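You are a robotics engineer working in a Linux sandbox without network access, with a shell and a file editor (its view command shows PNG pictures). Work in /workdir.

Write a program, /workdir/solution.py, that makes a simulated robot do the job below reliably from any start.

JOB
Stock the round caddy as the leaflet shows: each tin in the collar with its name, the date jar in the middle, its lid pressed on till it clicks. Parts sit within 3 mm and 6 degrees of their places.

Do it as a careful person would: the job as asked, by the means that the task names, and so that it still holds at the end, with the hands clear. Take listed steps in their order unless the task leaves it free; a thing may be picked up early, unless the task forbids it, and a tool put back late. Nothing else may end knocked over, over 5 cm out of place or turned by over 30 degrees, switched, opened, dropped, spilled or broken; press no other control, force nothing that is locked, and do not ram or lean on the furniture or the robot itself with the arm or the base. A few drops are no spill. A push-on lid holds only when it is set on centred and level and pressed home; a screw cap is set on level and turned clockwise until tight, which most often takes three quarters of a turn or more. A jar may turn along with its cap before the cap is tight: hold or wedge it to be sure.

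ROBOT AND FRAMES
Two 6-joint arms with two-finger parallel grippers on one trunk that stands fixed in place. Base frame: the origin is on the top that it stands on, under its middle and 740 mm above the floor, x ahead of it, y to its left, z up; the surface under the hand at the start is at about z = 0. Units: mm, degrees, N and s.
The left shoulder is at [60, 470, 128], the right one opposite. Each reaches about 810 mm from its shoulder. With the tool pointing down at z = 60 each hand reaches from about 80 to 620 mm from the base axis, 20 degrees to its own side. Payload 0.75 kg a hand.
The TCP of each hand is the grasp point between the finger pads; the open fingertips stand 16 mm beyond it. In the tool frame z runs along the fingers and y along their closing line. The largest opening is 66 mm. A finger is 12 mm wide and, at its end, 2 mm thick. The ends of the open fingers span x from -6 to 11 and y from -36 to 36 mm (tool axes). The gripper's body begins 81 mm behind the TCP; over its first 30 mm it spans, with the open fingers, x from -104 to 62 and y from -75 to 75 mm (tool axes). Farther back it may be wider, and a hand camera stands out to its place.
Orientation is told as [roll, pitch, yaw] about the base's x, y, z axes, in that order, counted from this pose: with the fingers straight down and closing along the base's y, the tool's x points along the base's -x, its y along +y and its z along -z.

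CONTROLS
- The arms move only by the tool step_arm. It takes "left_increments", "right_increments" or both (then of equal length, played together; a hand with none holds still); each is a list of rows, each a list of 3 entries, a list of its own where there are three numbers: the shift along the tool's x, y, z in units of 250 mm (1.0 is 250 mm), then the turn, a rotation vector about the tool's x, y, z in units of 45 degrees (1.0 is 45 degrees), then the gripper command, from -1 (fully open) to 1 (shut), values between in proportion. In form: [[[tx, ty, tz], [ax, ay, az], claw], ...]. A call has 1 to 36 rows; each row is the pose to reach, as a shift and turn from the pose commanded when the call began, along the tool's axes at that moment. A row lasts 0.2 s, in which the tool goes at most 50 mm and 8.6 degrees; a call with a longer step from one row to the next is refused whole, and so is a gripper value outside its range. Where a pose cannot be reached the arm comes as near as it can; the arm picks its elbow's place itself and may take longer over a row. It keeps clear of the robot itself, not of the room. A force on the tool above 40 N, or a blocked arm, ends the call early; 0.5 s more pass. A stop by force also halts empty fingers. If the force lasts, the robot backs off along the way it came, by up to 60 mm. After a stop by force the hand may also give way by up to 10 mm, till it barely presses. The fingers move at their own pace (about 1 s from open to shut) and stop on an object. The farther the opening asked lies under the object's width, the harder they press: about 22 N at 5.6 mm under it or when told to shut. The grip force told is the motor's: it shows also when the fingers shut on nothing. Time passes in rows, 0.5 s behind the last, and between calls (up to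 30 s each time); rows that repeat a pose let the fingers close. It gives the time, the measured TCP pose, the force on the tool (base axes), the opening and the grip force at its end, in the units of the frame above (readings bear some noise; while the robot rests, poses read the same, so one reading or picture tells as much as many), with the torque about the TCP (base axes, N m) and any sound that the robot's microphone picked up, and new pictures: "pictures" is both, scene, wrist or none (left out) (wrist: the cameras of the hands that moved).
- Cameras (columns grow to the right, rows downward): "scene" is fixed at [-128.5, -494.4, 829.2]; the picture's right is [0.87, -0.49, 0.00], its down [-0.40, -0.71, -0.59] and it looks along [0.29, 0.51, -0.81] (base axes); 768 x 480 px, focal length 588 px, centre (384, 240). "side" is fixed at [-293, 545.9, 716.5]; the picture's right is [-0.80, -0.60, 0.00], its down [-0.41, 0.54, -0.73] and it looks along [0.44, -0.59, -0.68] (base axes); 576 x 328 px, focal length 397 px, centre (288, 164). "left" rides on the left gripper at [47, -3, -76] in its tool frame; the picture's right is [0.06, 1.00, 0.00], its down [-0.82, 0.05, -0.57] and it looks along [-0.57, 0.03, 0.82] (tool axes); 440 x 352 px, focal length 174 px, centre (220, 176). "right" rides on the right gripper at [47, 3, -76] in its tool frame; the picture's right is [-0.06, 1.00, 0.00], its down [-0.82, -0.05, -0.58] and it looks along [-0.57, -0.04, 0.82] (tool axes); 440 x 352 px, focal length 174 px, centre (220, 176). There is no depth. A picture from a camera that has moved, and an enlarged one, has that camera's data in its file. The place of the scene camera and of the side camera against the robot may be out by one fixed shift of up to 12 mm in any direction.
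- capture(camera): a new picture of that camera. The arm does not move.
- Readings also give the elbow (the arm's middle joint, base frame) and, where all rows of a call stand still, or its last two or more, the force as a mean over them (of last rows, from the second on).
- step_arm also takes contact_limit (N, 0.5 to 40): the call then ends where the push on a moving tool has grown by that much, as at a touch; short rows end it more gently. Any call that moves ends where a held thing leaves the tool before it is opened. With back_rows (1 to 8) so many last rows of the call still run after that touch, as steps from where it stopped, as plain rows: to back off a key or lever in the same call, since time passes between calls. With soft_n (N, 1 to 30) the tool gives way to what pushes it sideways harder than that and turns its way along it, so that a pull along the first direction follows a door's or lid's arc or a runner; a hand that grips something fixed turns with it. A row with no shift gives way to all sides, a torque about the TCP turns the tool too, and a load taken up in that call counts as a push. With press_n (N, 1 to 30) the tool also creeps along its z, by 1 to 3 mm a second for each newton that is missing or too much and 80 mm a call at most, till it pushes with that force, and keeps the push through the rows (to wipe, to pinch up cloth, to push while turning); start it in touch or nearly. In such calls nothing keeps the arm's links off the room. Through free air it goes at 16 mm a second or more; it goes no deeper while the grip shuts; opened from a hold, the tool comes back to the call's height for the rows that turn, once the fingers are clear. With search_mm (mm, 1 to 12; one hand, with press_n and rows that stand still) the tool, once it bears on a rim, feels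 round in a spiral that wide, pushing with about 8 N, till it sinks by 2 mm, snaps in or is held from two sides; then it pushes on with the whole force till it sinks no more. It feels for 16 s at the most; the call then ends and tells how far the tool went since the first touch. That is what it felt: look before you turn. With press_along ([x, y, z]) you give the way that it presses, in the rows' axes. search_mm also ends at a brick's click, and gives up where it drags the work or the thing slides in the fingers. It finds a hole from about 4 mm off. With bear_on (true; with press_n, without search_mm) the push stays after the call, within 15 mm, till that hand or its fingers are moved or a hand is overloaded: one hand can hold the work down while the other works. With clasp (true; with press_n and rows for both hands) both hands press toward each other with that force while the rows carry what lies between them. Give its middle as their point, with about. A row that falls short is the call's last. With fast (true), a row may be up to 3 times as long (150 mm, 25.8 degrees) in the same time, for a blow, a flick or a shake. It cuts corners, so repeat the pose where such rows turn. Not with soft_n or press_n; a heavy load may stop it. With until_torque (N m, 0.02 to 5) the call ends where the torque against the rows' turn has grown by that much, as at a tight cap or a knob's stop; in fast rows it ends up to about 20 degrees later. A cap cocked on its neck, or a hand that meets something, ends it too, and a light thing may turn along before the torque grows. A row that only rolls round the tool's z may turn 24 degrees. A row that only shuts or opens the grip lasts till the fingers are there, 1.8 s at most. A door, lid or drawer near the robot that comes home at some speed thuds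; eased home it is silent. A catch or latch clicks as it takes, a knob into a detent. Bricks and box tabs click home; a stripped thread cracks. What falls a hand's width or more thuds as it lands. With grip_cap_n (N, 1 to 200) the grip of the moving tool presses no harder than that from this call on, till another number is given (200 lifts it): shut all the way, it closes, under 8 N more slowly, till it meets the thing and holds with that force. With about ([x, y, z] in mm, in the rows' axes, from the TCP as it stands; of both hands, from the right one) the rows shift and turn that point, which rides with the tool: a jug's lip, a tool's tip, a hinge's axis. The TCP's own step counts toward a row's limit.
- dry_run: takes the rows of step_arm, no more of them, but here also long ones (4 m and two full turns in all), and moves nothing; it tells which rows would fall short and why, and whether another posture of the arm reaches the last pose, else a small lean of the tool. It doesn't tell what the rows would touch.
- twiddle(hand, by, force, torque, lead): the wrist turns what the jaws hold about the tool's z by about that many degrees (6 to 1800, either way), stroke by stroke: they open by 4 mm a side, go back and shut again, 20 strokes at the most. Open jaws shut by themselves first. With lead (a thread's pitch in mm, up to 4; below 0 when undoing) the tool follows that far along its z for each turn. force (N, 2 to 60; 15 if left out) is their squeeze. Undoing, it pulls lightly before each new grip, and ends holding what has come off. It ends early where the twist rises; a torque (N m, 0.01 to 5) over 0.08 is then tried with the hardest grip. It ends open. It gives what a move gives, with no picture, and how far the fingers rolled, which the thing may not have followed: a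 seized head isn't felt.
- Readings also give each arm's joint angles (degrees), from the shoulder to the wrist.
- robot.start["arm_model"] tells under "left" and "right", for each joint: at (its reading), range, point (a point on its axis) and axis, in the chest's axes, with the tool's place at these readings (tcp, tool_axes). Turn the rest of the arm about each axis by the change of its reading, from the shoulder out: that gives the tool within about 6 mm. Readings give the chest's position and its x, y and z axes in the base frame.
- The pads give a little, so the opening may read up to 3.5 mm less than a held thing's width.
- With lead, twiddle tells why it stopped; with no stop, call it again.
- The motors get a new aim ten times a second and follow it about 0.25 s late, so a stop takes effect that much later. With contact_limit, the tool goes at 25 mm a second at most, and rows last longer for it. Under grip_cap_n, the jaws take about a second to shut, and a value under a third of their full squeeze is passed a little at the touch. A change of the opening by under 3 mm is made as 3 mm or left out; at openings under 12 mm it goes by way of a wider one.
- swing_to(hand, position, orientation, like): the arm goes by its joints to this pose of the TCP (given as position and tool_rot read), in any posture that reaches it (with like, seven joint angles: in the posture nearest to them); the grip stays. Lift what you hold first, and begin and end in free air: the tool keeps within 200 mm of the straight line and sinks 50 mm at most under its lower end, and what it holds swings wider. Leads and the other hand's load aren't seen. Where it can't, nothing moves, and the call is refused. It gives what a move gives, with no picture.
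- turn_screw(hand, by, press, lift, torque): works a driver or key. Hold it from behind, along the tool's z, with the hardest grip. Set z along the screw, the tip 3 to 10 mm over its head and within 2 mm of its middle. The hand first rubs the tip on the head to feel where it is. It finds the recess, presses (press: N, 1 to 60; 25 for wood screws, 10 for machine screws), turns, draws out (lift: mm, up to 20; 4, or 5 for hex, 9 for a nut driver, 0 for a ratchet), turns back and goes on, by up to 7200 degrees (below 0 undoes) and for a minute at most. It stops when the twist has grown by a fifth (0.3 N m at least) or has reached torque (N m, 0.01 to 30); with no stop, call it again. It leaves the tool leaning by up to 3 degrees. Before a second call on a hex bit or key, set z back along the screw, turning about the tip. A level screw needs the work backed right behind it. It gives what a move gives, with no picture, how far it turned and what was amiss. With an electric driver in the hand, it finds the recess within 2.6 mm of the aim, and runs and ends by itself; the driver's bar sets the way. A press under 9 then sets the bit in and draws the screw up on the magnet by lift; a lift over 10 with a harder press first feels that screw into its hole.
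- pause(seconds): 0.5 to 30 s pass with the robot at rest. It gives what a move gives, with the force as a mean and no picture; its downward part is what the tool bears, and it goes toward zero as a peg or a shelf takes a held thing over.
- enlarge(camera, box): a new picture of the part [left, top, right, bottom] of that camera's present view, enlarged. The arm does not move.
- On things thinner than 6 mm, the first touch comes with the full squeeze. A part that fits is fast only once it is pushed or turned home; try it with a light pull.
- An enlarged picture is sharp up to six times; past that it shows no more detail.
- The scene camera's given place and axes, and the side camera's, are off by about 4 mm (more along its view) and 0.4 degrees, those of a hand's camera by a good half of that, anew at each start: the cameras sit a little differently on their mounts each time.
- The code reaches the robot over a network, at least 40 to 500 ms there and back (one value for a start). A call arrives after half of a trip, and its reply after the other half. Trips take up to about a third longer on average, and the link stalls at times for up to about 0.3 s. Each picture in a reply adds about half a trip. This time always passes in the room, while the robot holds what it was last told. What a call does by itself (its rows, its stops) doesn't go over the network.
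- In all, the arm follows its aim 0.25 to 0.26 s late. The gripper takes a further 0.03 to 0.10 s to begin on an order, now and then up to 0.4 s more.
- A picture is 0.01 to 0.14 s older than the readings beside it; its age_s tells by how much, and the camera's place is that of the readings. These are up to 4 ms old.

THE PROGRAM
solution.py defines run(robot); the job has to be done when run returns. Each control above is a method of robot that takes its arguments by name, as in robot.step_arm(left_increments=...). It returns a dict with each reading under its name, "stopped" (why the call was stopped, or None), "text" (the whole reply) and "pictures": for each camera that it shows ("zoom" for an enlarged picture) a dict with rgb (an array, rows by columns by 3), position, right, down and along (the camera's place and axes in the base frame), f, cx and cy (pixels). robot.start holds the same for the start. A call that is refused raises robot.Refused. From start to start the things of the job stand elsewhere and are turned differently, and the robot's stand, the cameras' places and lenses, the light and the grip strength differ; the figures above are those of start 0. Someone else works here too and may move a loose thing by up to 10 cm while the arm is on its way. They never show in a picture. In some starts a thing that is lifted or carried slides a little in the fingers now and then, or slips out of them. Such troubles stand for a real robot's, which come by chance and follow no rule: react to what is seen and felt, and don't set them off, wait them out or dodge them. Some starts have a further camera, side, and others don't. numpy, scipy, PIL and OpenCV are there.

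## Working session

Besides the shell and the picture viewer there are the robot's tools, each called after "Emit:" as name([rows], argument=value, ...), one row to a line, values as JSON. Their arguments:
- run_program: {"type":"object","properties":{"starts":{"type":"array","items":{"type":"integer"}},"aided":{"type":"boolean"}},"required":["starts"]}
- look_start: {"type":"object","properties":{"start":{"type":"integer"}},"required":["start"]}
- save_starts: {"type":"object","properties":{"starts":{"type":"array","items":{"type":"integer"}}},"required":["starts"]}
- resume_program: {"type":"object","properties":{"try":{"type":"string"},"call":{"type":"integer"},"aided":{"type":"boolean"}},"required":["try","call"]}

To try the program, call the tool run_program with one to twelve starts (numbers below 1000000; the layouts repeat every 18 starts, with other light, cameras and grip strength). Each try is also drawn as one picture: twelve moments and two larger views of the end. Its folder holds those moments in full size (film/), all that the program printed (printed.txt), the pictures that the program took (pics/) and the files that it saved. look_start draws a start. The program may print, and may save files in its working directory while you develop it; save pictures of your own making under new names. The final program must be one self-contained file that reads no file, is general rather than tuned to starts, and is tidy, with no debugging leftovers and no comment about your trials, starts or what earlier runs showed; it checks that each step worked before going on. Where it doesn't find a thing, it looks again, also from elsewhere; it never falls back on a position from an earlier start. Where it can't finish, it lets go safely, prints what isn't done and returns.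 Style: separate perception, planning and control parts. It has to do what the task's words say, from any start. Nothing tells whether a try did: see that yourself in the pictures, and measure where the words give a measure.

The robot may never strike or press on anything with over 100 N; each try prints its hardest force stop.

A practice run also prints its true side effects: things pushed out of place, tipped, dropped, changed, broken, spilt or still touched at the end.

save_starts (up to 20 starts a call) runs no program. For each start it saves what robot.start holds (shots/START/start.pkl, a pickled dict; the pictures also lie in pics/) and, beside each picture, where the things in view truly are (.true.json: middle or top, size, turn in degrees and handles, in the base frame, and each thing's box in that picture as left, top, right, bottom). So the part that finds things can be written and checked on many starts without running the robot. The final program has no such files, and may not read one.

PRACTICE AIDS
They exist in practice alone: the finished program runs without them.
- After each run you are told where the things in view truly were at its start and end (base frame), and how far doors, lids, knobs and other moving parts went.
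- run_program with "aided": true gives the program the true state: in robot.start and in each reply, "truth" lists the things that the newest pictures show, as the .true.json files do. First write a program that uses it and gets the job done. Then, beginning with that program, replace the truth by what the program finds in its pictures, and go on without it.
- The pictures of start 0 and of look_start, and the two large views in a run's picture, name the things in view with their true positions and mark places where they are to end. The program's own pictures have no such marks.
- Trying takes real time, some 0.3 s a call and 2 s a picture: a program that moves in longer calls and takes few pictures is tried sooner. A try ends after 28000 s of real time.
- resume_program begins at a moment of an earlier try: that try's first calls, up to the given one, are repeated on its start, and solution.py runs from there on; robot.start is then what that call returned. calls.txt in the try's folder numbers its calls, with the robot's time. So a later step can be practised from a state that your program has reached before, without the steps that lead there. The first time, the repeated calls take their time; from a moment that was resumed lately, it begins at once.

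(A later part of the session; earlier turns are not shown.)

```bash
cd /workdir; cat src/20_view.py src/22_caddy.py
```

```text
# ======================================================================================
# Perception: pictures and edge fitting
# ======================================================================================

def camera_pose(picture):
    u, _, v = np.linalg.svd(np.stack([picture["right"], picture["down"], picture["along"]], 1))
    return Pose(u @ v, picture["position"])


class View:
    """A picture, where it was taken from, and which of its pixels the fingers cover."""

    def __init__(self, picture, pose=None):
        self.rgb = np.asarray(picture["rgb"], np.float32)
        self.pose = camera_pose(picture) if pose is None else pose
        self.gain = 140 / max(np.percentile(self.rgb[::4, ::4], 75), 40)
        self.focal = float(picture["f"])
        self.centre = np.array([picture["cx"], picture["cy"]]) - 0.5
        self.free = np.zeros(self.rgb.shape[:2], np.float32)
        self.free[2:-2, 2:-2] = 1
        self.cache = {}

    def cover(self, points):
        """Marks the outline of these points as not showing the room."""
        ahead = self.pose.to_local(points)[:, 2] > 3
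        outline = cv2.convexHull(np.round(self.project(points[ahead])).astype(np.int32))
        cv2.fillConvexPoly(self.free, outline, 0)
        cv2.polylines(self.free, [outline], True, 0, max(2, int(0.05 * self.focal)))

    def project(self, points):
        local = self.pose.to_local(points)
        return self.centre + self.focal * local[..., :2] / np.maximum(local[..., 2:], 1.0)

    def pixel_size(self, point):
        return max(self.pose.to_local(point)[2], 1.0) / self.focal

    @staticmethod
    def sample(image, pixels):
        """Interpolated values of an image at an array of pixels; zero outside it."""
        shape, count = pixels.shape[:-1], pixels[..., 0].size
        flat = np.zeros((count // 1024 * 1024 + 1024, 2), np.float32)
        flat[:count] = np.clip(pixels.reshape(-1, 2), -1e4, 1e4)
        values = cv2.remap(image, flat.reshape(-1, 1024, 2), None, cv2.INTER_LINEAR)
        return values.reshape((-1,) + image.shape[2:])[:count].reshape(shape + image.shape[2:])

    def shows(self, points):
        return self.sample(self.free, self.project(points)) > 0.99

    def colours(self, points):
        return self.sample(self.rgb, self.project(points))

    def channels(self, signed):
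        """What edges are sought in: how unlike wood a pixel is, or its brightness and hue."""
        if signed not in self.cache:
            rgb = cv2.GaussianBlur(self.rgb, (0, 0), 0.6) * self.gain
            r, g, b = cv2.split(rgb)
            if signed:
                self.cache[signed] = np.dstack([b - 0.55 * r, 0 * r])
            else:
                total = r + g + b + 60
                self.cache[signed] = np.dstack([100 * np.log(total), 500 * (r - g) / total, 350 * (g - b) / total])
        return self.cache[signed]

    def edge_field(self, signed, blur):
        """Edge directions as a vector field of at most unit length; unsigned ones at twice their angle."""
        blur = max(round(2 * blur) / 2, 0.5)
        if (signed, blur) not in self.cache:
            image = self.channels(signed)
            if signed or blur > 1:
                image = cv2.GaussianBlur(image, (0, 0), blur / 2)
            gx, gy = (cv2.Sobel(image, cv2.CV_32F, *d, scale=0.125) for d in ((1, 0), (0, 1)))
            xx, yy, xy = (gx * gx).sum(2), (gy * gy).sum(2), (gx * gy).sum(2)
            if signed:
                vectors = np.dstack([gx[..., 0], gy[..., 0]]) / np.sqrt(xx + yy + 9)[..., None]
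            else:
                vectors = np.dstack([xx - yy, 2 * xy]) / (xx + yy + 6)[..., None]
            self.cache[signed, blur] = cv2.GaussianBlur(vectors * self.free[..., None], (0, 0), blur * 0.7)
        return self.cache[signed, blur]

    def edge_points(self, shape, pose, hiders=(), cropped=True):
        """The shape's edge points that can be seen from here: in space, as pixels, and their normals."""
        points, tangents = shape.edges(pose.to_local(self.pose.p))
        points, tangents = pose.to_world(points), tangents @ pose.R.T
        seen = self.shows(points) if cropped else np.ones(len(points), bool)
        for hider in hiders:
            seen &= ~hider.hides(points, self.pose.p, 1.5)
        points, tangents = points[seen], tangents[seen]
        pixels = self.project(points)
        along = unit(self.project(points + 0.1 * tangents) - pixels)
        return points, pixels, np.stack([-along[:, 1], along[:, 0]], 1)


def edge_votes(view, shape, pose, shifts, blur_mm, hiders=(), stride=1):
    """For each shift of the pose: the summed agreement of edges with the shape's, and how many were in view."""
    points, _, normals = view.edge_points(shape, pose, hiders, cropped=False)
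    points, normals = points[::stride], normals[::stride]
    if not shape.signed:
        normals = np.stack([normals[:, 0] ** 2 - normals[:, 1] ** 2, 2 * normals[:, 0] * normals[:, 1]], 1)
    local = (view.pose.to_local(points).astype(np.float32)[None]
             + (shifts @ view.pose.R).astype(np.float32)[:, None])
    pixels = local[..., :2] * (view.focal / np.maximum(local[..., 2:], 1)) + view.centre.astype(np.float32)
    vectors = view.edge_field(shape.signed, min(blur_mm / view.pixel_size(pose.p), 5))
    votes = view.sample(vectors, pixels).reshape(len(shifts), -1) @ normals.ravel().astype(np.float32)
    return votes, view.sample(view.free, pixels).sum(1), len(points)


def scan(views, shape, poses, shifts, blur_mm, hiders=(), keep=1, stride=1):
    """Tries each pose at each shift; gives the best (score, pose) pairs, one for a pose at most."""
    found = []
    for pose in poses:
        parts = [edge_votes(view, shape, pose, shifts, blur_mm, hiders, stride) for view in views]
        votes, seen = sum(p[0] for p in parts), sum(p[1] for p in parts)
        scores = votes / (seen + 0.25 * max(p[2] for p in parts) + 1)
        best = int(np.argmax(scores))
        found.append((float(scores[best]), pose.shifted(shifts[best])))
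    return sorted(found, key=lambda item: -item[0])[:keep]


def nearest_edges(view, signed, pixels, normals, reach):
    """How far along each normal the likeliest edge lies (pixels), and its strength."""
    steps = np.linspace(-reach, reach, 25)
    half = max(0.6, reach / 8)
    probes = pixels[:, None] + steps[None, :, None] * normals[:, None]
    image, across = view.channels(signed), half * normals[:, None]
    slope = (view.sample(image, probes + across) - view.sample(image, probes - across)) / (2 * half)
    slope = slope[..., 0] if signed else np.linalg.norm(slope, axis=2)
    slope *= view.sample(view.free, probes) > 0.99
    peak = (slope[:, 1:-1] >= slope[:, :-2]) & (slope[:, 1:-1] > slope[:, 2:])
    merit = peak * np.sqrt(np.maximum(slope[:, 1:-1], 0)) * np.exp(-1.2 * (steps[1:-1] / reach) ** 2)
    rows, best = np.arange(len(pixels)), merit.argmax(1) + 1
    before, top, after = (slope[rows, best + k] for k in (-1, 0, 1))
    vertex = np.clip(0.5 * (before - after) / np.minimum(before - 2 * top + after, -1e-6), -0.5, 0.5)
    return steps[best] + vertex * (steps[1] - steps[0]), np.where(merit.max(1) > 0, top, 0)


@dataclass
class Fit:
    pose: Pose
    support: float          # share of the visible edge points that lie on an edge
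    count: int              # number of edge points in view
    covariance: np.ndarray  # of turn and shift about the pose's origin


def refine(views, shape, pose, spread, reaches_mm, hiders=(), anchor=None):
    """Draws the shape onto the nearest edges; spread is how far (turn, shift) it may leave the anchor."""
    anchor = anchor or pose
    prior = np.diag(1 / np.asarray(spread, float) ** 2)
    hessian, support, count = prior, 0.0, 0
    for reach_mm in reaches_mm:
        rows, gaps, weights, scales = [np.zeros((0, 6))], [np.zeros(0)], [np.zeros(0)], [np.zeros(0)]
        for view in views:
            points, pixels, normals = view.edge_points(shape, pose, hiders)
            if len(points) < 4:
                continue
            reach = max(reach_mm / view.pixel_size(pose.p), 1.6)
            gap, strength = nearest_edges(view, shape.signed, pixels, normals, reach)
            local = view.pose.to_local(points)
            slant = -(normals * local[:, :2]).sum(1) / local[:, 2]
            pull = (np.c_[normals, slant] * view.focal / local[:, 2:]) @ view.pose.R.T
            rows.append(np.c_[np.cross(points - pose.p, pull), pull])
            gaps.append(gap)
            weights.append(strength ** 2 / (strength ** 2 + 6))
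            scales.append(np.full(len(gap), max(0.3 * reach, 0.5)))
        rows, gaps, weights, scales = map(np.concatenate, (rows, gaps, weights, scales))
        step, count = np.zeros(6), len(gaps)
        for _ in range(4):
            trust = weights / (1 + ((gaps - rows @ step) / scales) ** 2)
            hessian = rows.T @ (rows * trust[:, None]) + prior
            step = np.linalg.solve(hessian, rows.T @ (gaps * trust) - prior @ pose.minus(anchor))
        support = float((weights * np.exp(-0.5 * ((gaps - rows @ step) / (1.2 * scales)) ** 2)).sum() / max(count, 1))
        pose = pose.turned(rot_vec(step[:3])).shifted(step[3:])
    return Fit(pose, support, count, np.linalg.inv(hessian))


def spread(tilt_deg, spin_deg, level_mm, height_mm):
    return np.array([tilt_deg * DEG, tilt_deg * DEG, spin_deg * DEG, level_mm, level_mm, height_mm])


def top_view(view, centre, half, step):
    """The level plane through the centre as the view shows it: grid points, their colours, which are seen."""
    ticks = np.arange(-half, half + step / 2, step)
    points = np.asarray(centre, float) + np.stack([*np.meshgrid(ticks, ticks), np.zeros((len(ticks),) * 2)], -1)
    return points, view.colours(points), view.shows(points)


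def peaks(image, count, apart):
    """Rows and columns of the highest local maxima."""
    rows, cols = np.nonzero(image >= cv2.dilate(image, np.ones((2 * apart + 1,) * 2, np.uint8)))
    order = np.argsort(-image[rows, cols])[:count]
    return list(zip(rows[order], cols[order]))


# ======================================================================================
# Perception: the caddy
# ======================================================================================

CADDY_SUPPORT = 0.55
WORK_CENTRE, WORK_HALF = np.array([300.0, 40.0, 0.0]), 600.0


def track_caddy(view, guess, hiders=(), doubt_mm=8.0, doubt_deg=0.0, yaws_deg=(0,)):
    """Fits the caddy near a guess. doubt_deg is how far the camera may be turned from where it is told."""
    leans = (-doubt_deg, 0, doubt_deg) if doubt_deg else (0,)
    poses = [guess.turned(rot_vec(np.array([a, b, yaw]) * DEG))
             for a in leans for b in leans for yaw in yaws_deg]
    step = float(np.clip(doubt_mm / 8, 1.5, 3.5))
    heights = (-3 * doubt_deg, 0, 3 * doubt_deg) if doubt_deg else (0,)
    starts = scan([view], CADDY, poses, level_grid(doubt_mm, step, heights), 0.7 * step, hiders,
                  keep=4, stride=5 if len(poses) > 20 else 3)
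    loose = spread(2 + doubt_deg, 5, 10, 4 + 3 * doubt_deg)
    fits = [refine([view], CADDY, pose, loose, (5, 4, 3, 2.5, 2, 1.5, 1.2), hiders) for _, pose in starts]
    best = max(fits, key=lambda fit: fit.support)
    return best if best.support > CADDY_SUPPORT and best.count > 110 else None


def brown_discs(view, count):
    """Places where the view shows a disc of brown wood of the plate's size."""
    step = 6.0
    points, rgb, seen = top_view(view, WORK_CENTRE + PLATE_TOP * UP, WORK_HALF, step)
    r, g, b = cv2.split(rgb + 4)
    brown = np.clip((r / g - 1.2) / 0.15, -1, 1) * (g > 0.9 * b) * seen
    ticks = np.arange(-30, 31) * step
    radius = np.hypot(*np.meshgrid(ticks, ticks))
    kernel = 1.0 * (radius < PLATE_RADIUS) - 1.3 * ((radius > PLATE_RADIUS + 5) & (radius < PLATE_RADIUS + 40))
    match = cv2.filter2D((brown + 0.3 * seen).astype(np.float32), -1, kernel, borderType=cv2.BORDER_CONSTANT)
    return [points[at] * [1, 1, 0] for at in peaks(match, count, 8)]


def face_red_dot(view, pose, hiders=()):
    """Turns the pose by eighths till the red dot is where it belongs; None if the dot is not seen."""
    turns = [pose @ Pose(rot_z(k * 45 * DEG)) for k in range(8)]
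    redness = []
    for turn in turns:
        spot, wood = (turn.to_world(RED_DOT + offsets) for offsets in
                      (3 * around(6), np.array([[14, 0, 0], [17, 0, 0], [9, 7, 0], [9, -7, 0]])))
        if not view.shows(spot).all() or any(h.hides(spot, view.pose.p, 2).any() for h in hiders):
            redness.append(0.0)
            continue
        (r, g, b), (wr, wg, wb) = (np.median(view.colours(p), 0) + 5 for p in (spot, wood))
        redness.append(min((r - 2 * g + b) / r - (wr - 2 * wg + wb) / wr, 1.0) * (r > 1.3 * g) * (r > 0.9 * wr))
    second, first = np.argsort(redness)[-2:]
    return turns[first] if redness[first] > 0.17 and redness[first] > redness[second] + 0.12 else None


def find_caddy(view, hiders=(), doubt_deg=0.0):
    """Seeks the caddy in the whole view; its turn is found only up to an eighth."""
    for centre in brown_discs(view, 3):
        fit = track_caddy(view, Pose(p=centre), hiders, 35, doubt_deg, np.arange(0, 45, 3))
        if fit:
            return fit
    return None
```

```bash
cd /workdir; cat src/24_parts.py
```

```text
# ======================================================================================
# Perception: the parts
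# ======================================================================================

def stances(shape, near=None):
    """Ways to stand with the top where a pose has it: on the table, on a board, or leaning over a board's edge."""
    place = (near or Pose()).to_world(shape.telling[0][1] * UP)
    poses = [shape.resting(UP, place, floor) for floor in (0, BOARD_TOP)]
    poses += [shape.resting(np.cos(tilt) * UP + np.sin(tilt) * way, place, 0)
              for tilt, ways in ((14 * DEG, 8), (23 * DEG, 12)) for way in around(ways)]
    return [pose.shifted((place - pose.to_world(shape.telling[0][1] * UP)) * [1, 1, 0]) for pose in poses]


class EdgeSweep:
    """The edges of several views, cast onto level planes; those of real things add up at their height."""
    STEP, PLANE = 2.0, 50.0

    def __init__(self, views, centre, half):
        self.corner = np.array([centre[0] - half[0], centre[1] - half[1]])
        self.size = tuple(int(2 * h / self.STEP) + 1 for h in half)
        self.fields, self.levels = [], {}
        for view in views:
            eye = view.pose.p
            if eye[2] < 150:
                continue
            ticks = np.arange(-1.6, 1.6, self.STEP / (eye[2] - self.PLANE)) * (eye[2] - self.PLANE)
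            xs, ys = (eye[k] + ticks[np.abs(eye[k] + ticks - centre[k]) < half[k] + 60] for k in (0, 1))
            if min(len(xs), len(ys)) < 10:
                continue
            points = np.stack([*np.meshgrid(xs, ys), np.full((len(ys), len(xs)), self.PLANE)], -1)
            pixels = view.project(points)
            image = view.sample(view.channels(False), pixels)
            gx, gy = (cv2.Sobel(image, cv2.CV_32F, *d, scale=0.125) for d in ((1, 0), (0, 1)))
            xx, yy, xy = (gx * gx).sum(2), (gy * gy).sum(2), (gx * gy).sum(2)
            weight = cv2.erode(1.0 * (view.sample(view.free, pixels) > 0.99), np.ones((3, 3)))
            weight *= unit(eye - points)[..., 2] ** 3 * min(250 / eye[2], 1)
            field = np.dstack([(xx - yy) / (xx + yy + 12), 2 * xy / (xx + yy + 12), np.ones_like(xx)])
            self.fields.append((eye, np.array([xs[0], ys[0]]), (field * weight[..., None]).astype(np.float32)))

    def level(self, height):
        height = 2 * round(height / 2)
        if height not in self.levels:
            total = np.zeros(self.size[::-1] + (3,), np.float32)
            for eye, corner, field in self.fields:
                scale = (eye[2] - self.PLANE) / (eye[2] - height)
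                shift = (eye[:2] + scale * (self.corner - eye[:2]) - corner) / self.STEP
                total += cv2.warpAffine(field, np.c_[scale * np.eye(2), shift], self.size,
                                        flags=cv2.INTER_LINEAR | cv2.WARP_INVERSE_MAP)
            total = cv2.GaussianBlur(total, (0, 0), 0.5)
            self.levels[height] = [np.pad(total[..., k] / (total[..., 2] + 0.25), 30) for k in (0, 1)]
        return self.levels[height]

    def ring_scores(self, shape, pose):
        """How well the shape's telling rings meet edges, for the pose shifted to each cell."""
        total, count = np.zeros(self.size[::-1], np.float32), 0
        for radius, height in shape.telling:
            points, tangents = circle_edges(height * UP, radius, 1, int(radius))
            for point, tangent in zip(pose.to_world(points), tangents @ pose.R.T):
                twice = 2 * np.arctan2(tangent[1], tangent[0])
                col, row = np.round(point[:2] / self.STEP).astype(int) + 30
                for image, share in zip(self.level(point[2]), (np.cos(twice), np.sin(twice))):
                    total -= np.float32(share) * image[row:row + self.size[1], col:col + self.size[0]]
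                count += 1
        return total / count

    def seeds(self, shape, count):
        """The likeliest poses of the shape with their scores."""
        poses = stances(shape)
        scores = np.array([self.ring_scores(shape, pose) for pose in poses])
        best = scores.max(0)
        return [(float(best[row, col]), poses[scores[:, row, col].argmax()]
                 .shifted(np.r_[self.corner + self.STEP * np.array([col, row]), 0]))
                for row, col in peaks(best, count, 10)]


def best_views(views, point, count=4):
    """The views that show the point largest and most nearly from above."""
    showing = [view for view in views if view.shows(point + 22 * around(6)).sum() >= 5]
    return sorted(showing, key=lambda view: view.pixel_size(point) / unit(view.pose.p - point)[2])[:count]


def agreement(views, shape, pose, hiders=()):
    """How well the pictures' edges run along the shape's, from about 0 for chance to 1."""
    return scan(views, shape, [pose], np.zeros((1, 3)), 0.6, hiders)[0][0]


def settle(views, shape, poses, doubt_mm, hiders=()):
    """The best (agreement, pose) that the shape takes on from any of these poses; upright ones are favoured."""
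    step = max(1.5, doubt_mm / 6)
    starts = [pose for _, pose in scan(views, shape, poses, level_grid(doubt_mm, step), step, hiders, len(poses))]
    starts = starts[:4] + [pose for pose in starts[4:] if pose.axis[2] > 0.999]
    fits = [refine(views, shape, pose, spread(2 if pose.axis[2] > 0.999 else 5, 1, 8, 2.5),
                   (3, 2.5, 2, 1.5, 1.2, 1, 0.8), hiders).pose for pose in starts]
    return max(((agreement(views, shape, pose, hiders), pose) for pose in fits),
               key=lambda fit: fit[0] + 0.05 * (angle_between(fit[1].axis, UP) < 5 * DEG))


def tin_paint(views, pose):
    """A tin's paint as logarithms of red to green, green to blue and brightness; glare is passed over."""
    spokes, samples = around(24), []
    points = pose.to_world(np.vstack([22.6 * spokes + 46 * UP] + [25 * spokes + z * UP for z in (6, 11, 42)]))
    normals = np.vstack([np.tile(UP, (24, 1)), np.tile(spokes, (3, 1))]) @ pose.R.T
    for view in views:
        facing = (unit(view.pose.p - points) * normals).sum(1) > 0.4
        r, g, b = np.log(view.colours(points[facing & view.shows(points)]) * view.gain + 10).T
        samples.append(np.stack([r - g, g - b, (r + g + b) / 3], 1))
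    samples = np.vstack(samples)
    samples = samples[np.argsort(np.hypot(samples[:, 0], samples[:, 1]))]
    return np.median(samples[len(samples) // 3:], 0) if len(samples) else np.zeros(3)


@dataclass
class Sighting:
    shape: TurnedShape
    pose: Pose
    agreement: float
    paint: np.ndarray = None

    @property
    def middle(self):
        return self.shape.middle(self.pose)

    def mismatch(self, name):
        if SHAPES[name] is not self.shape:
            return 99.0
        colour = 1.0 if self.paint is None else norm((self.paint - TIN_PAINTS[name]) / PAINT_SCATTER)
        return 4 * (0.8 - self.agreement) + colour


WORST_MISMATCH = 4.0
LEAST_AGREEMENT = {TIN_SHAPE: 0.48, JAR_SHAPE: 0.42, LID_SHAPE: 0.38}


def sight(views, shape, poses, doubt_mm, hiders=()):
    """The shape near one of these poses, if the views show it there."""
    views = best_views(views, poses[0].to_world(shape.height * UP))
    if not views:
        return None
    agreed, pose = settle(views, shape, poses, doubt_mm, hiders)
    views = best_views(views, pose.to_world(shape.height * UP))
    if agreed < LEAST_AGREEMENT[shape] or not views:
        return None
    return Sighting(shape, pose, agreed, tin_paint(views, pose) if shape is TIN_SHAPE else None)


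def stood_up(shape, pose):
    """What is seen to lean by only a few degrees stands flat."""
    nearly = angle_between(pose.axis, UP) < 6 * DEG
    return pose.turned(swing(pose.axis, UP), about=pose.to_world(shape.height * UP)) if nearly else pose


def find_parts(views, centre, half, names, taken, expected):
    """Seeks the named parts in a region, away from the taken solids; a part is likeliest where it is expected."""
    sweep, options = EdgeSweep(views, centre, half), []
    for name, pose in expected.items():
        if (np.abs(pose.p - centre)[:2] < half).all():
            options.append((0.1, sight(views, SHAPES[name], [pose] + stances(SHAPES[name], pose), 6)))
    for shape in {SHAPES[name]: None for name in names}:
        sure = [solid for bonus, found in options if found and found.agreement + bonus > 0.66
                for solid in found.shape.solids(found.pose)]
        seeds = [pose for score, pose in sweep.seeds(shape, 90) if score > 0.3
                 and all(solid.distance(shape.middle(pose)) > 14 for solid in taken + sure)]
        options += [(0.0, sight(views, shape, stances(shape, pose), 8))
                    for pose in seeds[:12 if shape is TIN_SHAPE else 5]]
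    sightings = []
    for _, found in sorted((o for o in options if o[1]), key=lambda o: -o[0] - o[1].agreement):
        if all(norm(found.middle - other.middle) > 40 for other in sightings):
            sightings.append(found)
    costs = np.full((len(sightings), len(names)), WORST_MISMATCH)
    for (row, found), (col, name) in itertools.product(enumerate(sightings), enumerate(names)):
        away = norm(found.pose.p - expected[name].p) if name in expected else 50
        costs[row, col] = min(found.mismatch(name) - 2.0 * (away < 15) + 1.0 * (away > 130), WORST_MISMATCH)
    return {names[col]: stood_up(sightings[row].shape, sightings[row].pose)
            for row, col in zip(*linear_sum_assignment(costs)) if costs[row, col] < WORST_MISMATCH}


def find_leaflet(views, caddy):
    """The leaflet stands behind the caddy, facing the robot."""
    poses = [Pose(rot_z(yaw * DEG), caddy.p + [190, 0, 0]) for yaw in range(-8, 9, 2)]
    shifts = level_grid(130, 5.0)
    score, pose = scan(views, Leaflet(), poses, shifts[np.abs(shifts[:, 0]) < 60], 3.0, stride=2)[0]
    return Leaflet(pose) if score > 0.3 else None


def find_in_hand(view, shape, hold):
    """How the shape sits in the fingers, in the tool's frame: as before, unless it is seen to have slid."""
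    reaches = (2.5, 2, 1.5, 1.2, 1, 0.8)
    pose = refine([view], shape, hold, np.array([0.4 * DEG, 0.4 * DEG, 0.1 * DEG, 1, 1, 0.7]), reaches).pose
    kept = Sighting(shape, pose, agreement([view], shape, pose))
    turns = [hold.turned(rot_y(angle * DEG), about=np.zeros(3)) for angle in range(-30, 31, 6)]
    fits = [refine([view], shape, pose, np.array([1 * DEG, 4 * DEG, 0.5 * DEG, 5, 1, 5]), reaches).pose
            for _, pose in scan([view], shape, turns, level_grid(14, 1.4)[:, [0, 2, 1]], 1.2, keep=4)]
    slid = max((Sighting(shape, pose, agreement([view], shape, pose)) for pose in fits), key=lambda s: s.agreement)
    return slid if slid.agreement > kept.agreement + 0.05 else kept


def bare_table(views, solids):
    """Spots where the views show nothing but the grey table top, with no board near."""
    step, grey, other = 5.0, 0.0, 0.0
    for view in views:
        points, rgb, seen = top_view(view, WORK_CENTRE, WORK_HALF, step)
        seen &= unit(view.pose.p - points)[..., 2] > 0.6
        r, g, b = cv2.split(rgb * view.gain + 10)
        plain = (r < 1.25 * b) & (g > 45)
        grey, other = grey + (seen & plain), other + (seen & ~plain)
    disc = cv2.getStructuringElement(cv2.MORPH_ELLIPSE, (17, 17))
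    bare = cv2.erode((grey > other).astype(np.uint8), disc)[::2, ::2] > 0
    spots = points[::2, ::2][bare]
    return spots[(spots[:, 0] > 30) & (np.min([solid.distance(spots) for solid in solids], 0) > 30)]
```

```bash
cd /workdir; cat src/30_kin.py src/32_route.py src/34_plan.py
```

```text
# ======================================================================================
# Planning: the arms' kinematics and their calibration
# ======================================================================================

def told_pose(reply, side):
    turn = Rotation.from_euler("xyz", reply[side + "_tool_rot"], degrees=True).as_matrix()
    return Pose(turn @ TOOL_DOWN, reply[side + "_position"])


class Chain:
    """One arm: waist, shoulder, elbow and a wrist whose three axes meet."""

    def __init__(self, start, side):
        model = start["arm_model"][side]
        points, joints = np.array(model["point"], float), [0, 1, 3, 4, 5, 6]
        self.shoulder = np.array(start["chest position"], float) + points[1]
        self.upper, self.fore = norm(points[3] - points[1]), norm(points[5] - points[3])
        self.hand = norm(np.array(model["tcp"]) - points[5])
        out = np.cross(model["axis"][1], UP)
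        self.crook = np.arctan2((points[3] - points[1]) @ out, (points[3] - points[1])[2]) - model["at"][1] * DEG
        self.low, self.high = np.array(model["range"], float)[joints].T * DEG

    def forward(self, q):
        waist = rot_z(q[0])
        fore = waist @ rot_y(q[1] + q[2])
        tool = fore @ rot_z(q[3]) @ rot_y(q[4]) @ rot_z(q[5])
        elbow = self.shoulder + self.upper * waist @ rot_y(q[1] + self.crook)[:, 2]
        return Pose(tool, elbow + self.fore * fore[:, 2] + self.hand * tool[:, 2])

    def stretch(self, pose):
        """The wrist's distance from the shoulder as a share of the straight arm."""
        return norm(pose.p - self.hand * pose.axis - self.shoulder) / (self.upper + self.fore)

    def inverse(self, pose):
        """Joint angles with the elbow up; a pose that is too far gives the straight arm."""
        wrist = pose.p - self.hand * pose.axis - self.shoulder
        bend = np.arccos(np.clip((wrist @ wrist - self.upper ** 2 - self.fore ** 2)
                                 / (2 * self.upper * self.fore), -1, 1))
        waist = np.arctan2(wrist[1], wrist[0])
        upper = (np.arctan2(np.hypot(wrist[0], wrist[1]), wrist[2])
                 - np.arctan2(self.fore * np.sin(bend), self.upper + self.fore * np.cos(bend)))
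        m = (rot_z(waist) @ rot_y(upper + bend)).T @ pose.R
        return np.array([waist, upper - self.crook, bend + self.crook, np.arctan2(m[1, 2], m[0, 2]),
                         np.arccos(np.clip(m[2, 2], -1, 1)), np.arctan2(m[2, 1], -m[2, 0])])

    def jacobian(self, q):
        """Turn and shift of the tool for each joint."""
        pose = self.forward(q)
        return np.array([self.forward(q + d).minus(pose) for d in 1e-5 * np.eye(6)]).T / 1e-5

    def levers(self, q):
        """How hard gravity bears on each joint, as a share of the most it can."""
        fore = np.sin(q[1] + q[2])
        tool = -self.forward(q).axis @ heading(q[0])
        return np.array([0, 0.55 * np.sin(q[1] + self.crook) + 0.45 * fore - 0.1 * tool,
                         fore - 0.25 * tool, 0, -tool, 0])


@dataclass
class Shot:
    side: str
    q: np.ndarray
    opening: float
    picture: dict


class Calibration:
    """A Kalman filter for each arm's joint offsets and camera mount, and for the caddy's place.

    Every fit of the caddy in a hand's picture tells where that camera truly is.
    """
    ARM_SPREAD = np.r_[np.array([0.7, 1, 1, 3.5, 3.5, 3.5]) * DEG, [0.25 * DEG] * 3, [2.0] * 3]
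    CADDY = slice(24, 27)

    def __init__(self, chains, mounts):
        self.chains, self.mounts = chains, mounts
        self.slots = {side: slice(12 * k, 12 * k + 12) for k, side in enumerate(chains)}
        self.state = np.zeros(27)
        self.covariance = np.diag(np.r_[self.ARM_SPREAD, self.ARM_SPREAD, 1, 1, 1] ** 2)
        self.looks = dict.fromkeys(chains, 0)

    def offsets(self, side):
        return self.state[self.slots[side]][:6]

    def mount(self, side, state=None):
        own = (self.state if state is None else state)[self.slots[side]]
        return self.mounts[side].turned(rot_vec(own[6:9])).shifted(own[9:])

    def camera(self, side, q, state=None):
        offsets = (self.state if state is None else state)[self.slots[side]][:6]
        return self.chains[side].forward(q + offsets) @ self.mount(side, state)

    def view(self, shot, from_tool=False):
        """The shot at its calibrated place, in the base's or the tool's frame, with the fingers masked."""
        tool = self.chains[shot.side].forward(shot.q + self.offsets(shot.side))
        frame = tool.inverse() if from_tool else Pose()
        view = View(shot.picture, frame @ self.camera(shot.side, shot.q))
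        for side in (-1, 1):
            view.cover((frame @ tool).to_world(finger_points(side, shot.opening)))
        return view

    def caddy(self, state=None):
        x, y, yaw = (self.state if state is None else state)[self.CADDY]
        return Pose(rot_z(yaw), (x, y, 0))

    def reset_caddy(self, pose):
        self.state[self.CADDY] = pose.p[0], pose.p[1], pose.yaw
        self.covariance[self.CADDY, :] = self.covariance[:, self.CADDY] = 0
        self.loosen_caddy(25, 8 * DEG)

    def turn_caddy(self, angle):
        self.state[self.CADDY] += 0, 0, angle

    def loosen_caddy(self, shift, turn):
        self.covariance[self.CADDY, self.CADDY] += np.diag([shift, shift, turn]) ** 2

    def update(self, misfit, noise):
        state, nudges = self.state.copy(), 1e-5 * np.eye(len(self.state))
        for _ in range(3):
            error = misfit(state)
            slopes = np.array([misfit(state + nudge) - error for nudge in nudges]).T / 1e-5
            gain = self.covariance @ slopes.T @ np.linalg.inv(slopes @ self.covariance @ slopes.T + noise)
            state = self.state - gain @ (error + slopes @ (self.state - state))
        self.state, self.covariance = state, self.covariance - gain @ slopes @ self.covariance

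    def learn(self, side, q, camera, fit):
        """Takes in a fit of the caddy that was made with the camera believed at 'camera'."""
        seen = camera.inverse() @ fit.pose
        self.update(lambda state: (self.camera(side, q, state) @ seen).minus(self.caddy(state)),
                    3 * fit.covariance + np.diag(spread(0.15, 0.15, 0.5, 0.5) ** 2))
        self.looks[side] += 1

    def learn_fingers(self, shots):
        """Takes in where one hand's shots show the middle between its fingers."""
        side, mount = shots[0].side, self.mount(shots[0].side)
        fit = refine([View(shot.picture, mount) for shot in shots], FingerGap(shots[0].opening), Pose(),
                     np.r_[[1 * DEG] * 3, 2, 3, 2], (5, 3, 2, 1.2, 0.8))
        if fit.support > 0.5:
            seen = mount.to_local(fit.pose.p)
            self.update(lambda state: self.mount(side, state).to_world(seen)[1:2], np.eye(1) * 0.25 ** 2)
        return fit

def arm_frame(chain, pose):
    """A tool pose as its arm sees it: bearing, radius, height, lean (two numbers) and spin."""
    offset = pose.p - chain.shoulder
    bearing = np.arctan2(offset[1], offset[0])
    turn = rot_z(-bearing) @ pose.R
    lean = swing(-UP, turn[:, 2])
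    spin = TOOL_DOWN @ lean.T @ turn
    return np.r_[bearing, np.hypot(offset[0], offset[1]), pose.p[2], vec_of(lean)[:2],
                 np.arctan2(spin[1, 0], spin[0, 0])]


def from_arm_frame(chain, values):
    bearing, radius, height, lean_x, lean_y, spin = values
    return Pose(rot_z(bearing) @ rot_vec([lean_x, lean_y, 0]) @ TOOL_DOWN @ rot_z(spin),
                chain.shoulder * [1, 1, 0] + radius * heading(bearing) + height * UP)

# ======================================================================================
# Planning: clearance, grasps and routes
# ======================================================================================

FARTHEST = 0.972  # of the straight arm; beyond it the joints' friction reads as a large force
LOOK_BACK, NEAR_BACK = 75.0, 34.0
IMPOSSIBLE = 1000.0


class Room:
    """What is known to stand where."""

    def __init__(self, chains, calibration):
        self.calibration = calibration
        self.leaflet = None
        self.parts = {}      # name: pose
        self.seated = set()  # names of the parts that are in their places
        # The pole and the arms' feet, with the berth that the robot gives them.
        self.fixed = [Cylinder(Pose(), 48.0, 0, 110), Cylinder(Pose(p=(-25, 0, 0)), 45.0, 0, 400)]
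        for chain in chains.values():
            foot = Pose(p=chain.shoulder * [1, 1, 0])
            self.fixed += [Cylinder(foot, radius, 0, high) for radius, high in ((114, 36), (104, 95), (95, 250))]

    @property
    def caddy(self):
        return self.calibration.caddy()

    def seat(self, name, caddy=None):
        """Where the part belongs."""
        height = PLATE_TOP + (JAR_SHAPE.height - LID_SHAPE.drums[0].high if name == LID else 0)
        return Pose(p=(caddy or self.caddy).to_world(COLLARS[JAR if name == LID else name] + height * UP))

    def part_solids(self, names):
        return [solid for name in names
                for solid in SHAPES[name].solids(self.seat(name) if name in self.seated else self.parts[name])]

    def solids(self, but=None):
        """All that stands in the way, except for one part."""
        return (self.fixed + [self.leaflet] * bool(self.leaflet)
                + [Cylinder(self.caddy, PLATE_RADIUS, 0, PLATE_TOP), Cylinder(self.caddy, COLLAR_RING + 29, 0, COLLAR_TOP)]
                + self.part_solids((self.seated | set(self.parts)) - {but}))


def clearances(solids, poses, body, floor=0.0):
    """For each pose, how far the body's points stay from the solids and the floor."""
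    points = np.array([pose.to_world(body) for pose in poses], np.float32)
    gaps = points[..., 2].min(1) - floor
    origins = np.array([pose.p for pose in poses])
    for solid in solids:
        near = solid.distance(origins) < 190
        if near.any():
            gaps[near] = np.minimum(gaps[near], solid.distance(points[near]).min(1))
    return gaps


def within_reach(chain, pose):
    """The pose, leaned outward if the arm cannot get there otherwise."""
    across = unit(np.cross(pose.p - chain.shoulder, UP))
    for lean in range(46):
        leaned = pose.turned(rot_vec(across * lean * DEG))
        if chain.stretch(leaned) <= FARTHEST:
            break
    return leaned


def posture_cost(chain, pose, beyond):
    """How awkward a pose is for an arm that also has to reach the pose beyond it."""
    q = chain.inverse(pose)
    if (max(chain.stretch(pose), chain.stretch(beyond)) > FARTHEST or q[4] < 22 * DEG or abs(q[3]) > 75 * DEG
            or min((q - chain.low).min(), (chain.high - q).min()) < 9 * DEG):
        return IMPOSSIBLE
    return 35 * max(chain.stretch(pose) - 0.91, 0) + 0.3 * q[5] ** 2 + 0.5 * q[3] ** 2


def gap_cost(gaps):
    return np.where(gaps > -1, np.maximum(9 - gaps, 0) ** 2 / 8, IMPOSSIBLE)


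def grasp_on(shape, tilt):
    """The tool's pose in the part's frame, tilted about the fingers' closing line."""
    return Pose(rot_y(tilt) @ TOOL_DOWN, shape.grip_height * UP)


def spun(part, spin):
    """The round part's pose with a given turn about its axis."""
    return Pose(swing(UP, part.axis) @ rot_z(spin), part.p)


def backed(pose, distance):
    return pose.shifted(-distance * pose.axis)


def tool_for(tool, hold, place):
    """The tool's pose, turned as little as may be, that has the held part upright at a place."""
    part = tool @ hold
    return tool.turned(swing(part.axis, UP), about=part.p).shifted(place - part.p)


def open_for(shape):
    return min(shape.grip_width + 20, FULL_OPENING)


def loosened(shape):
    return shape.grip_width + 6


@dataclass
class Move:
    """One arm takes a part to a target, which is its seat or a spot to leave it for another grasp."""
    cost: float
    side: str
    grasp: Pose
    spin: float
    target: Pose
    final: bool = False


class Planner:
    """Chooses the arm, the grasp and the hand's turn for a part."""
    DETOUR = 5.0  # the cost of setting a part down and taking it anew

    def __init__(self, chains, room):
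        self.chains, self.room = chains, room
        self.bare_spots = np.zeros((0, 3))
        self.shunned = []  # tool poses that have not worked out

    def best_spin(self, chain, solids, part, grasp, opening, way_out):
        """The cheapest (cost, spin) for the hand at this grasp of the part, and along its way out."""
        spins = np.arange(0, 360, 7.5) * DEG
        poses = [spun(part, spin) @ grasp for spin in spins]
        costs = np.array([posture_cost(chain, pose, way_out(pose, 1)) for pose in poses])
        able = np.nonzero(costs < IMPOSSIBLE)[0]
        if len(able):
            path = [way_out(poses[k], share) for k in able for share in (0, 0.33, 0.67, 1)]
            costs[able] += gap_cost(clearances(solids, path, hand_points(opening)).reshape(-1, 4).min(1))
        for failed in self.shunned:
            if norm(failed.p - poses[0].p) < 15:
                costs[able] += [4.0 * (norm(poses[k].minus(failed)[:3]) < 18 * DEG) for k in able]
        return costs.min(), spins[costs.argmin()]

    def best_pick(self, chain, solids, shape, part, grasp):
        return self.best_spin(chain, solids, part, grasp, open_for(shape),
                              lambda pose, share: backed(pose, 40 * share))

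    def best_put(self, chain, solids, shape, target, grasp):
        return self.best_spin(chain, solids, target, grasp, loosened(shape),
                              lambda pose, share: pose.shifted(42 * share * UP))

    def best_move(self, solids, shape, part, target):
        moves = [Move(IMPOSSIBLE, "", Pose(), 0, target)]
        for side, chain in self.chains.items():
            if max(norm((pose.p - chain.shoulder)[:2]) for pose in (part, target)) > 720:
                continue
            for tilt in (0, 10, -10, 20, -20, 30, -30, 40, -40, 50, -50):
                grasp, cost = grasp_on(shape, tilt * DEG), abs(tilt / 16) ** 2
                if cost < min(move.cost for move in moves):
                    pick_cost, spin = self.best_pick(chain, solids, shape, part, grasp)
                    if pick_cost < IMPOSSIBLE:
                        cost += pick_cost + self.best_put(chain, solids, shape, target, grasp)[0]
                        moves.append(Move(cost, side, grasp, spin, target))
        return min(moves, key=lambda move: move.cost)

    def plan_move(self, name):
        """Straight to the seat if that goes well, else by way of a bare spot on the table."""
        shape, part, seat = SHAPES[name], self.room.parts[name], self.room.seat(name)
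        solids = self.room.solids(but=name)
        best = self.best_move(solids, shape, part, seat)
        best.final = True
        if best.cost > self.DETOUR + 1:
            for spot in self.relay_spots(solids, part, seat):
                move = self.best_move(solids, shape, part, spot)
                if move.cost + self.DETOUR < best.cost:
                    move.cost += self.DETOUR + self.best_move(solids, shape, spot, seat).cost
                    best = min(best, move, key=lambda option: option.cost)
        if best.cost >= IMPOSSIBLE:
            raise Trouble(f"there is no way to take the {name}")
        return best

    def relay_spots(self, solids, part, seat):
        """Roomy spots that both the arm nearest to the part and the arm nearest to the seat reach well."""
        spots = self.bare_spots
        if not len(spots):
            return []
        room = np.min([solid.distance(spots + 15 * UP) for solid in solids], 0)
        costs = 6 * np.maximum(85 - room, 0) + np.where(room < 42, IMPOSSIBLE * 10, 0)
        for end in (part, seat):
            shoulder = self.chains[self.nearest_side(end.p)].shoulder
            costs += 3 * np.maximum(np.linalg.norm((spots - shoulder)[:, :2], axis=1) - 480, 0)
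            costs += 0.3 * np.linalg.norm(spots - end.p, axis=1)
        chosen = []
        while len(chosen) < 3 and costs.min() < IMPOSSIBLE * 10:
            chosen.append(Pose(p=spots[costs.argmin()]))
            costs[np.linalg.norm(spots - chosen[-1].p, axis=1) < 70] = np.inf
        return chosen

    def nearest_side(self, point):
        return min(self.chains, key=lambda side: norm(self.chains[side].shoulder - point))


def plan_route(chain, solids, start, goal, body, margin=15.0, step_mm=24.0):
    """Poses from start to goal: straight up, across no higher than need be, and straight down."""
    ends = np.array([arm_frame(chain, start), arm_frame(chain, goal)])
    change = np.abs(ends[1] - ends[0])
    count = int(max(norm([change[0] * ends[:, 1].max(), change[1]]) / step_mm,
                    (norm(change[3:5]) + change[0] + change[5]) / (7 * DEG))) + 1
    line = np.linspace(*ends, count + 1)
    rises = np.arange(0, 200, 6.0)
    for values in line:
        poses = [within_reach(chain, from_arm_frame(chain, values).shifted(rise * UP)) for rise in rises]
        clear = clearances(solids, poses, body, BOARD_TOP) >= margin
        values[2] += rises[clear.argmax()] if clear.any() else 40
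    padded = np.pad(line[:, 2], 1, "edge")
    heights = np.max([padded[:-2], padded[1:-1], padded[2:]], 0)
    line[:, 2] = np.minimum(np.maximum.accumulate(heights), np.maximum.accumulate(heights[::-1])[::-1])
    stops = [ends[0], line[0], *line, line[-1], ends[1]]
    path = []
    for a, b in zip(stops, stops[1:]):
        path += list(np.linspace(a, b, int(abs(b[2] - a[2]) / (0.7 * step_mm)) + 2)[1:])
    path[-1:] = [path[-1] + share * (path[-2] - path[-1]) for share in (0.4, 0.12, 0)]
    return [within_reach(chain, from_arm_frame(chain, values)) for values in path]
```

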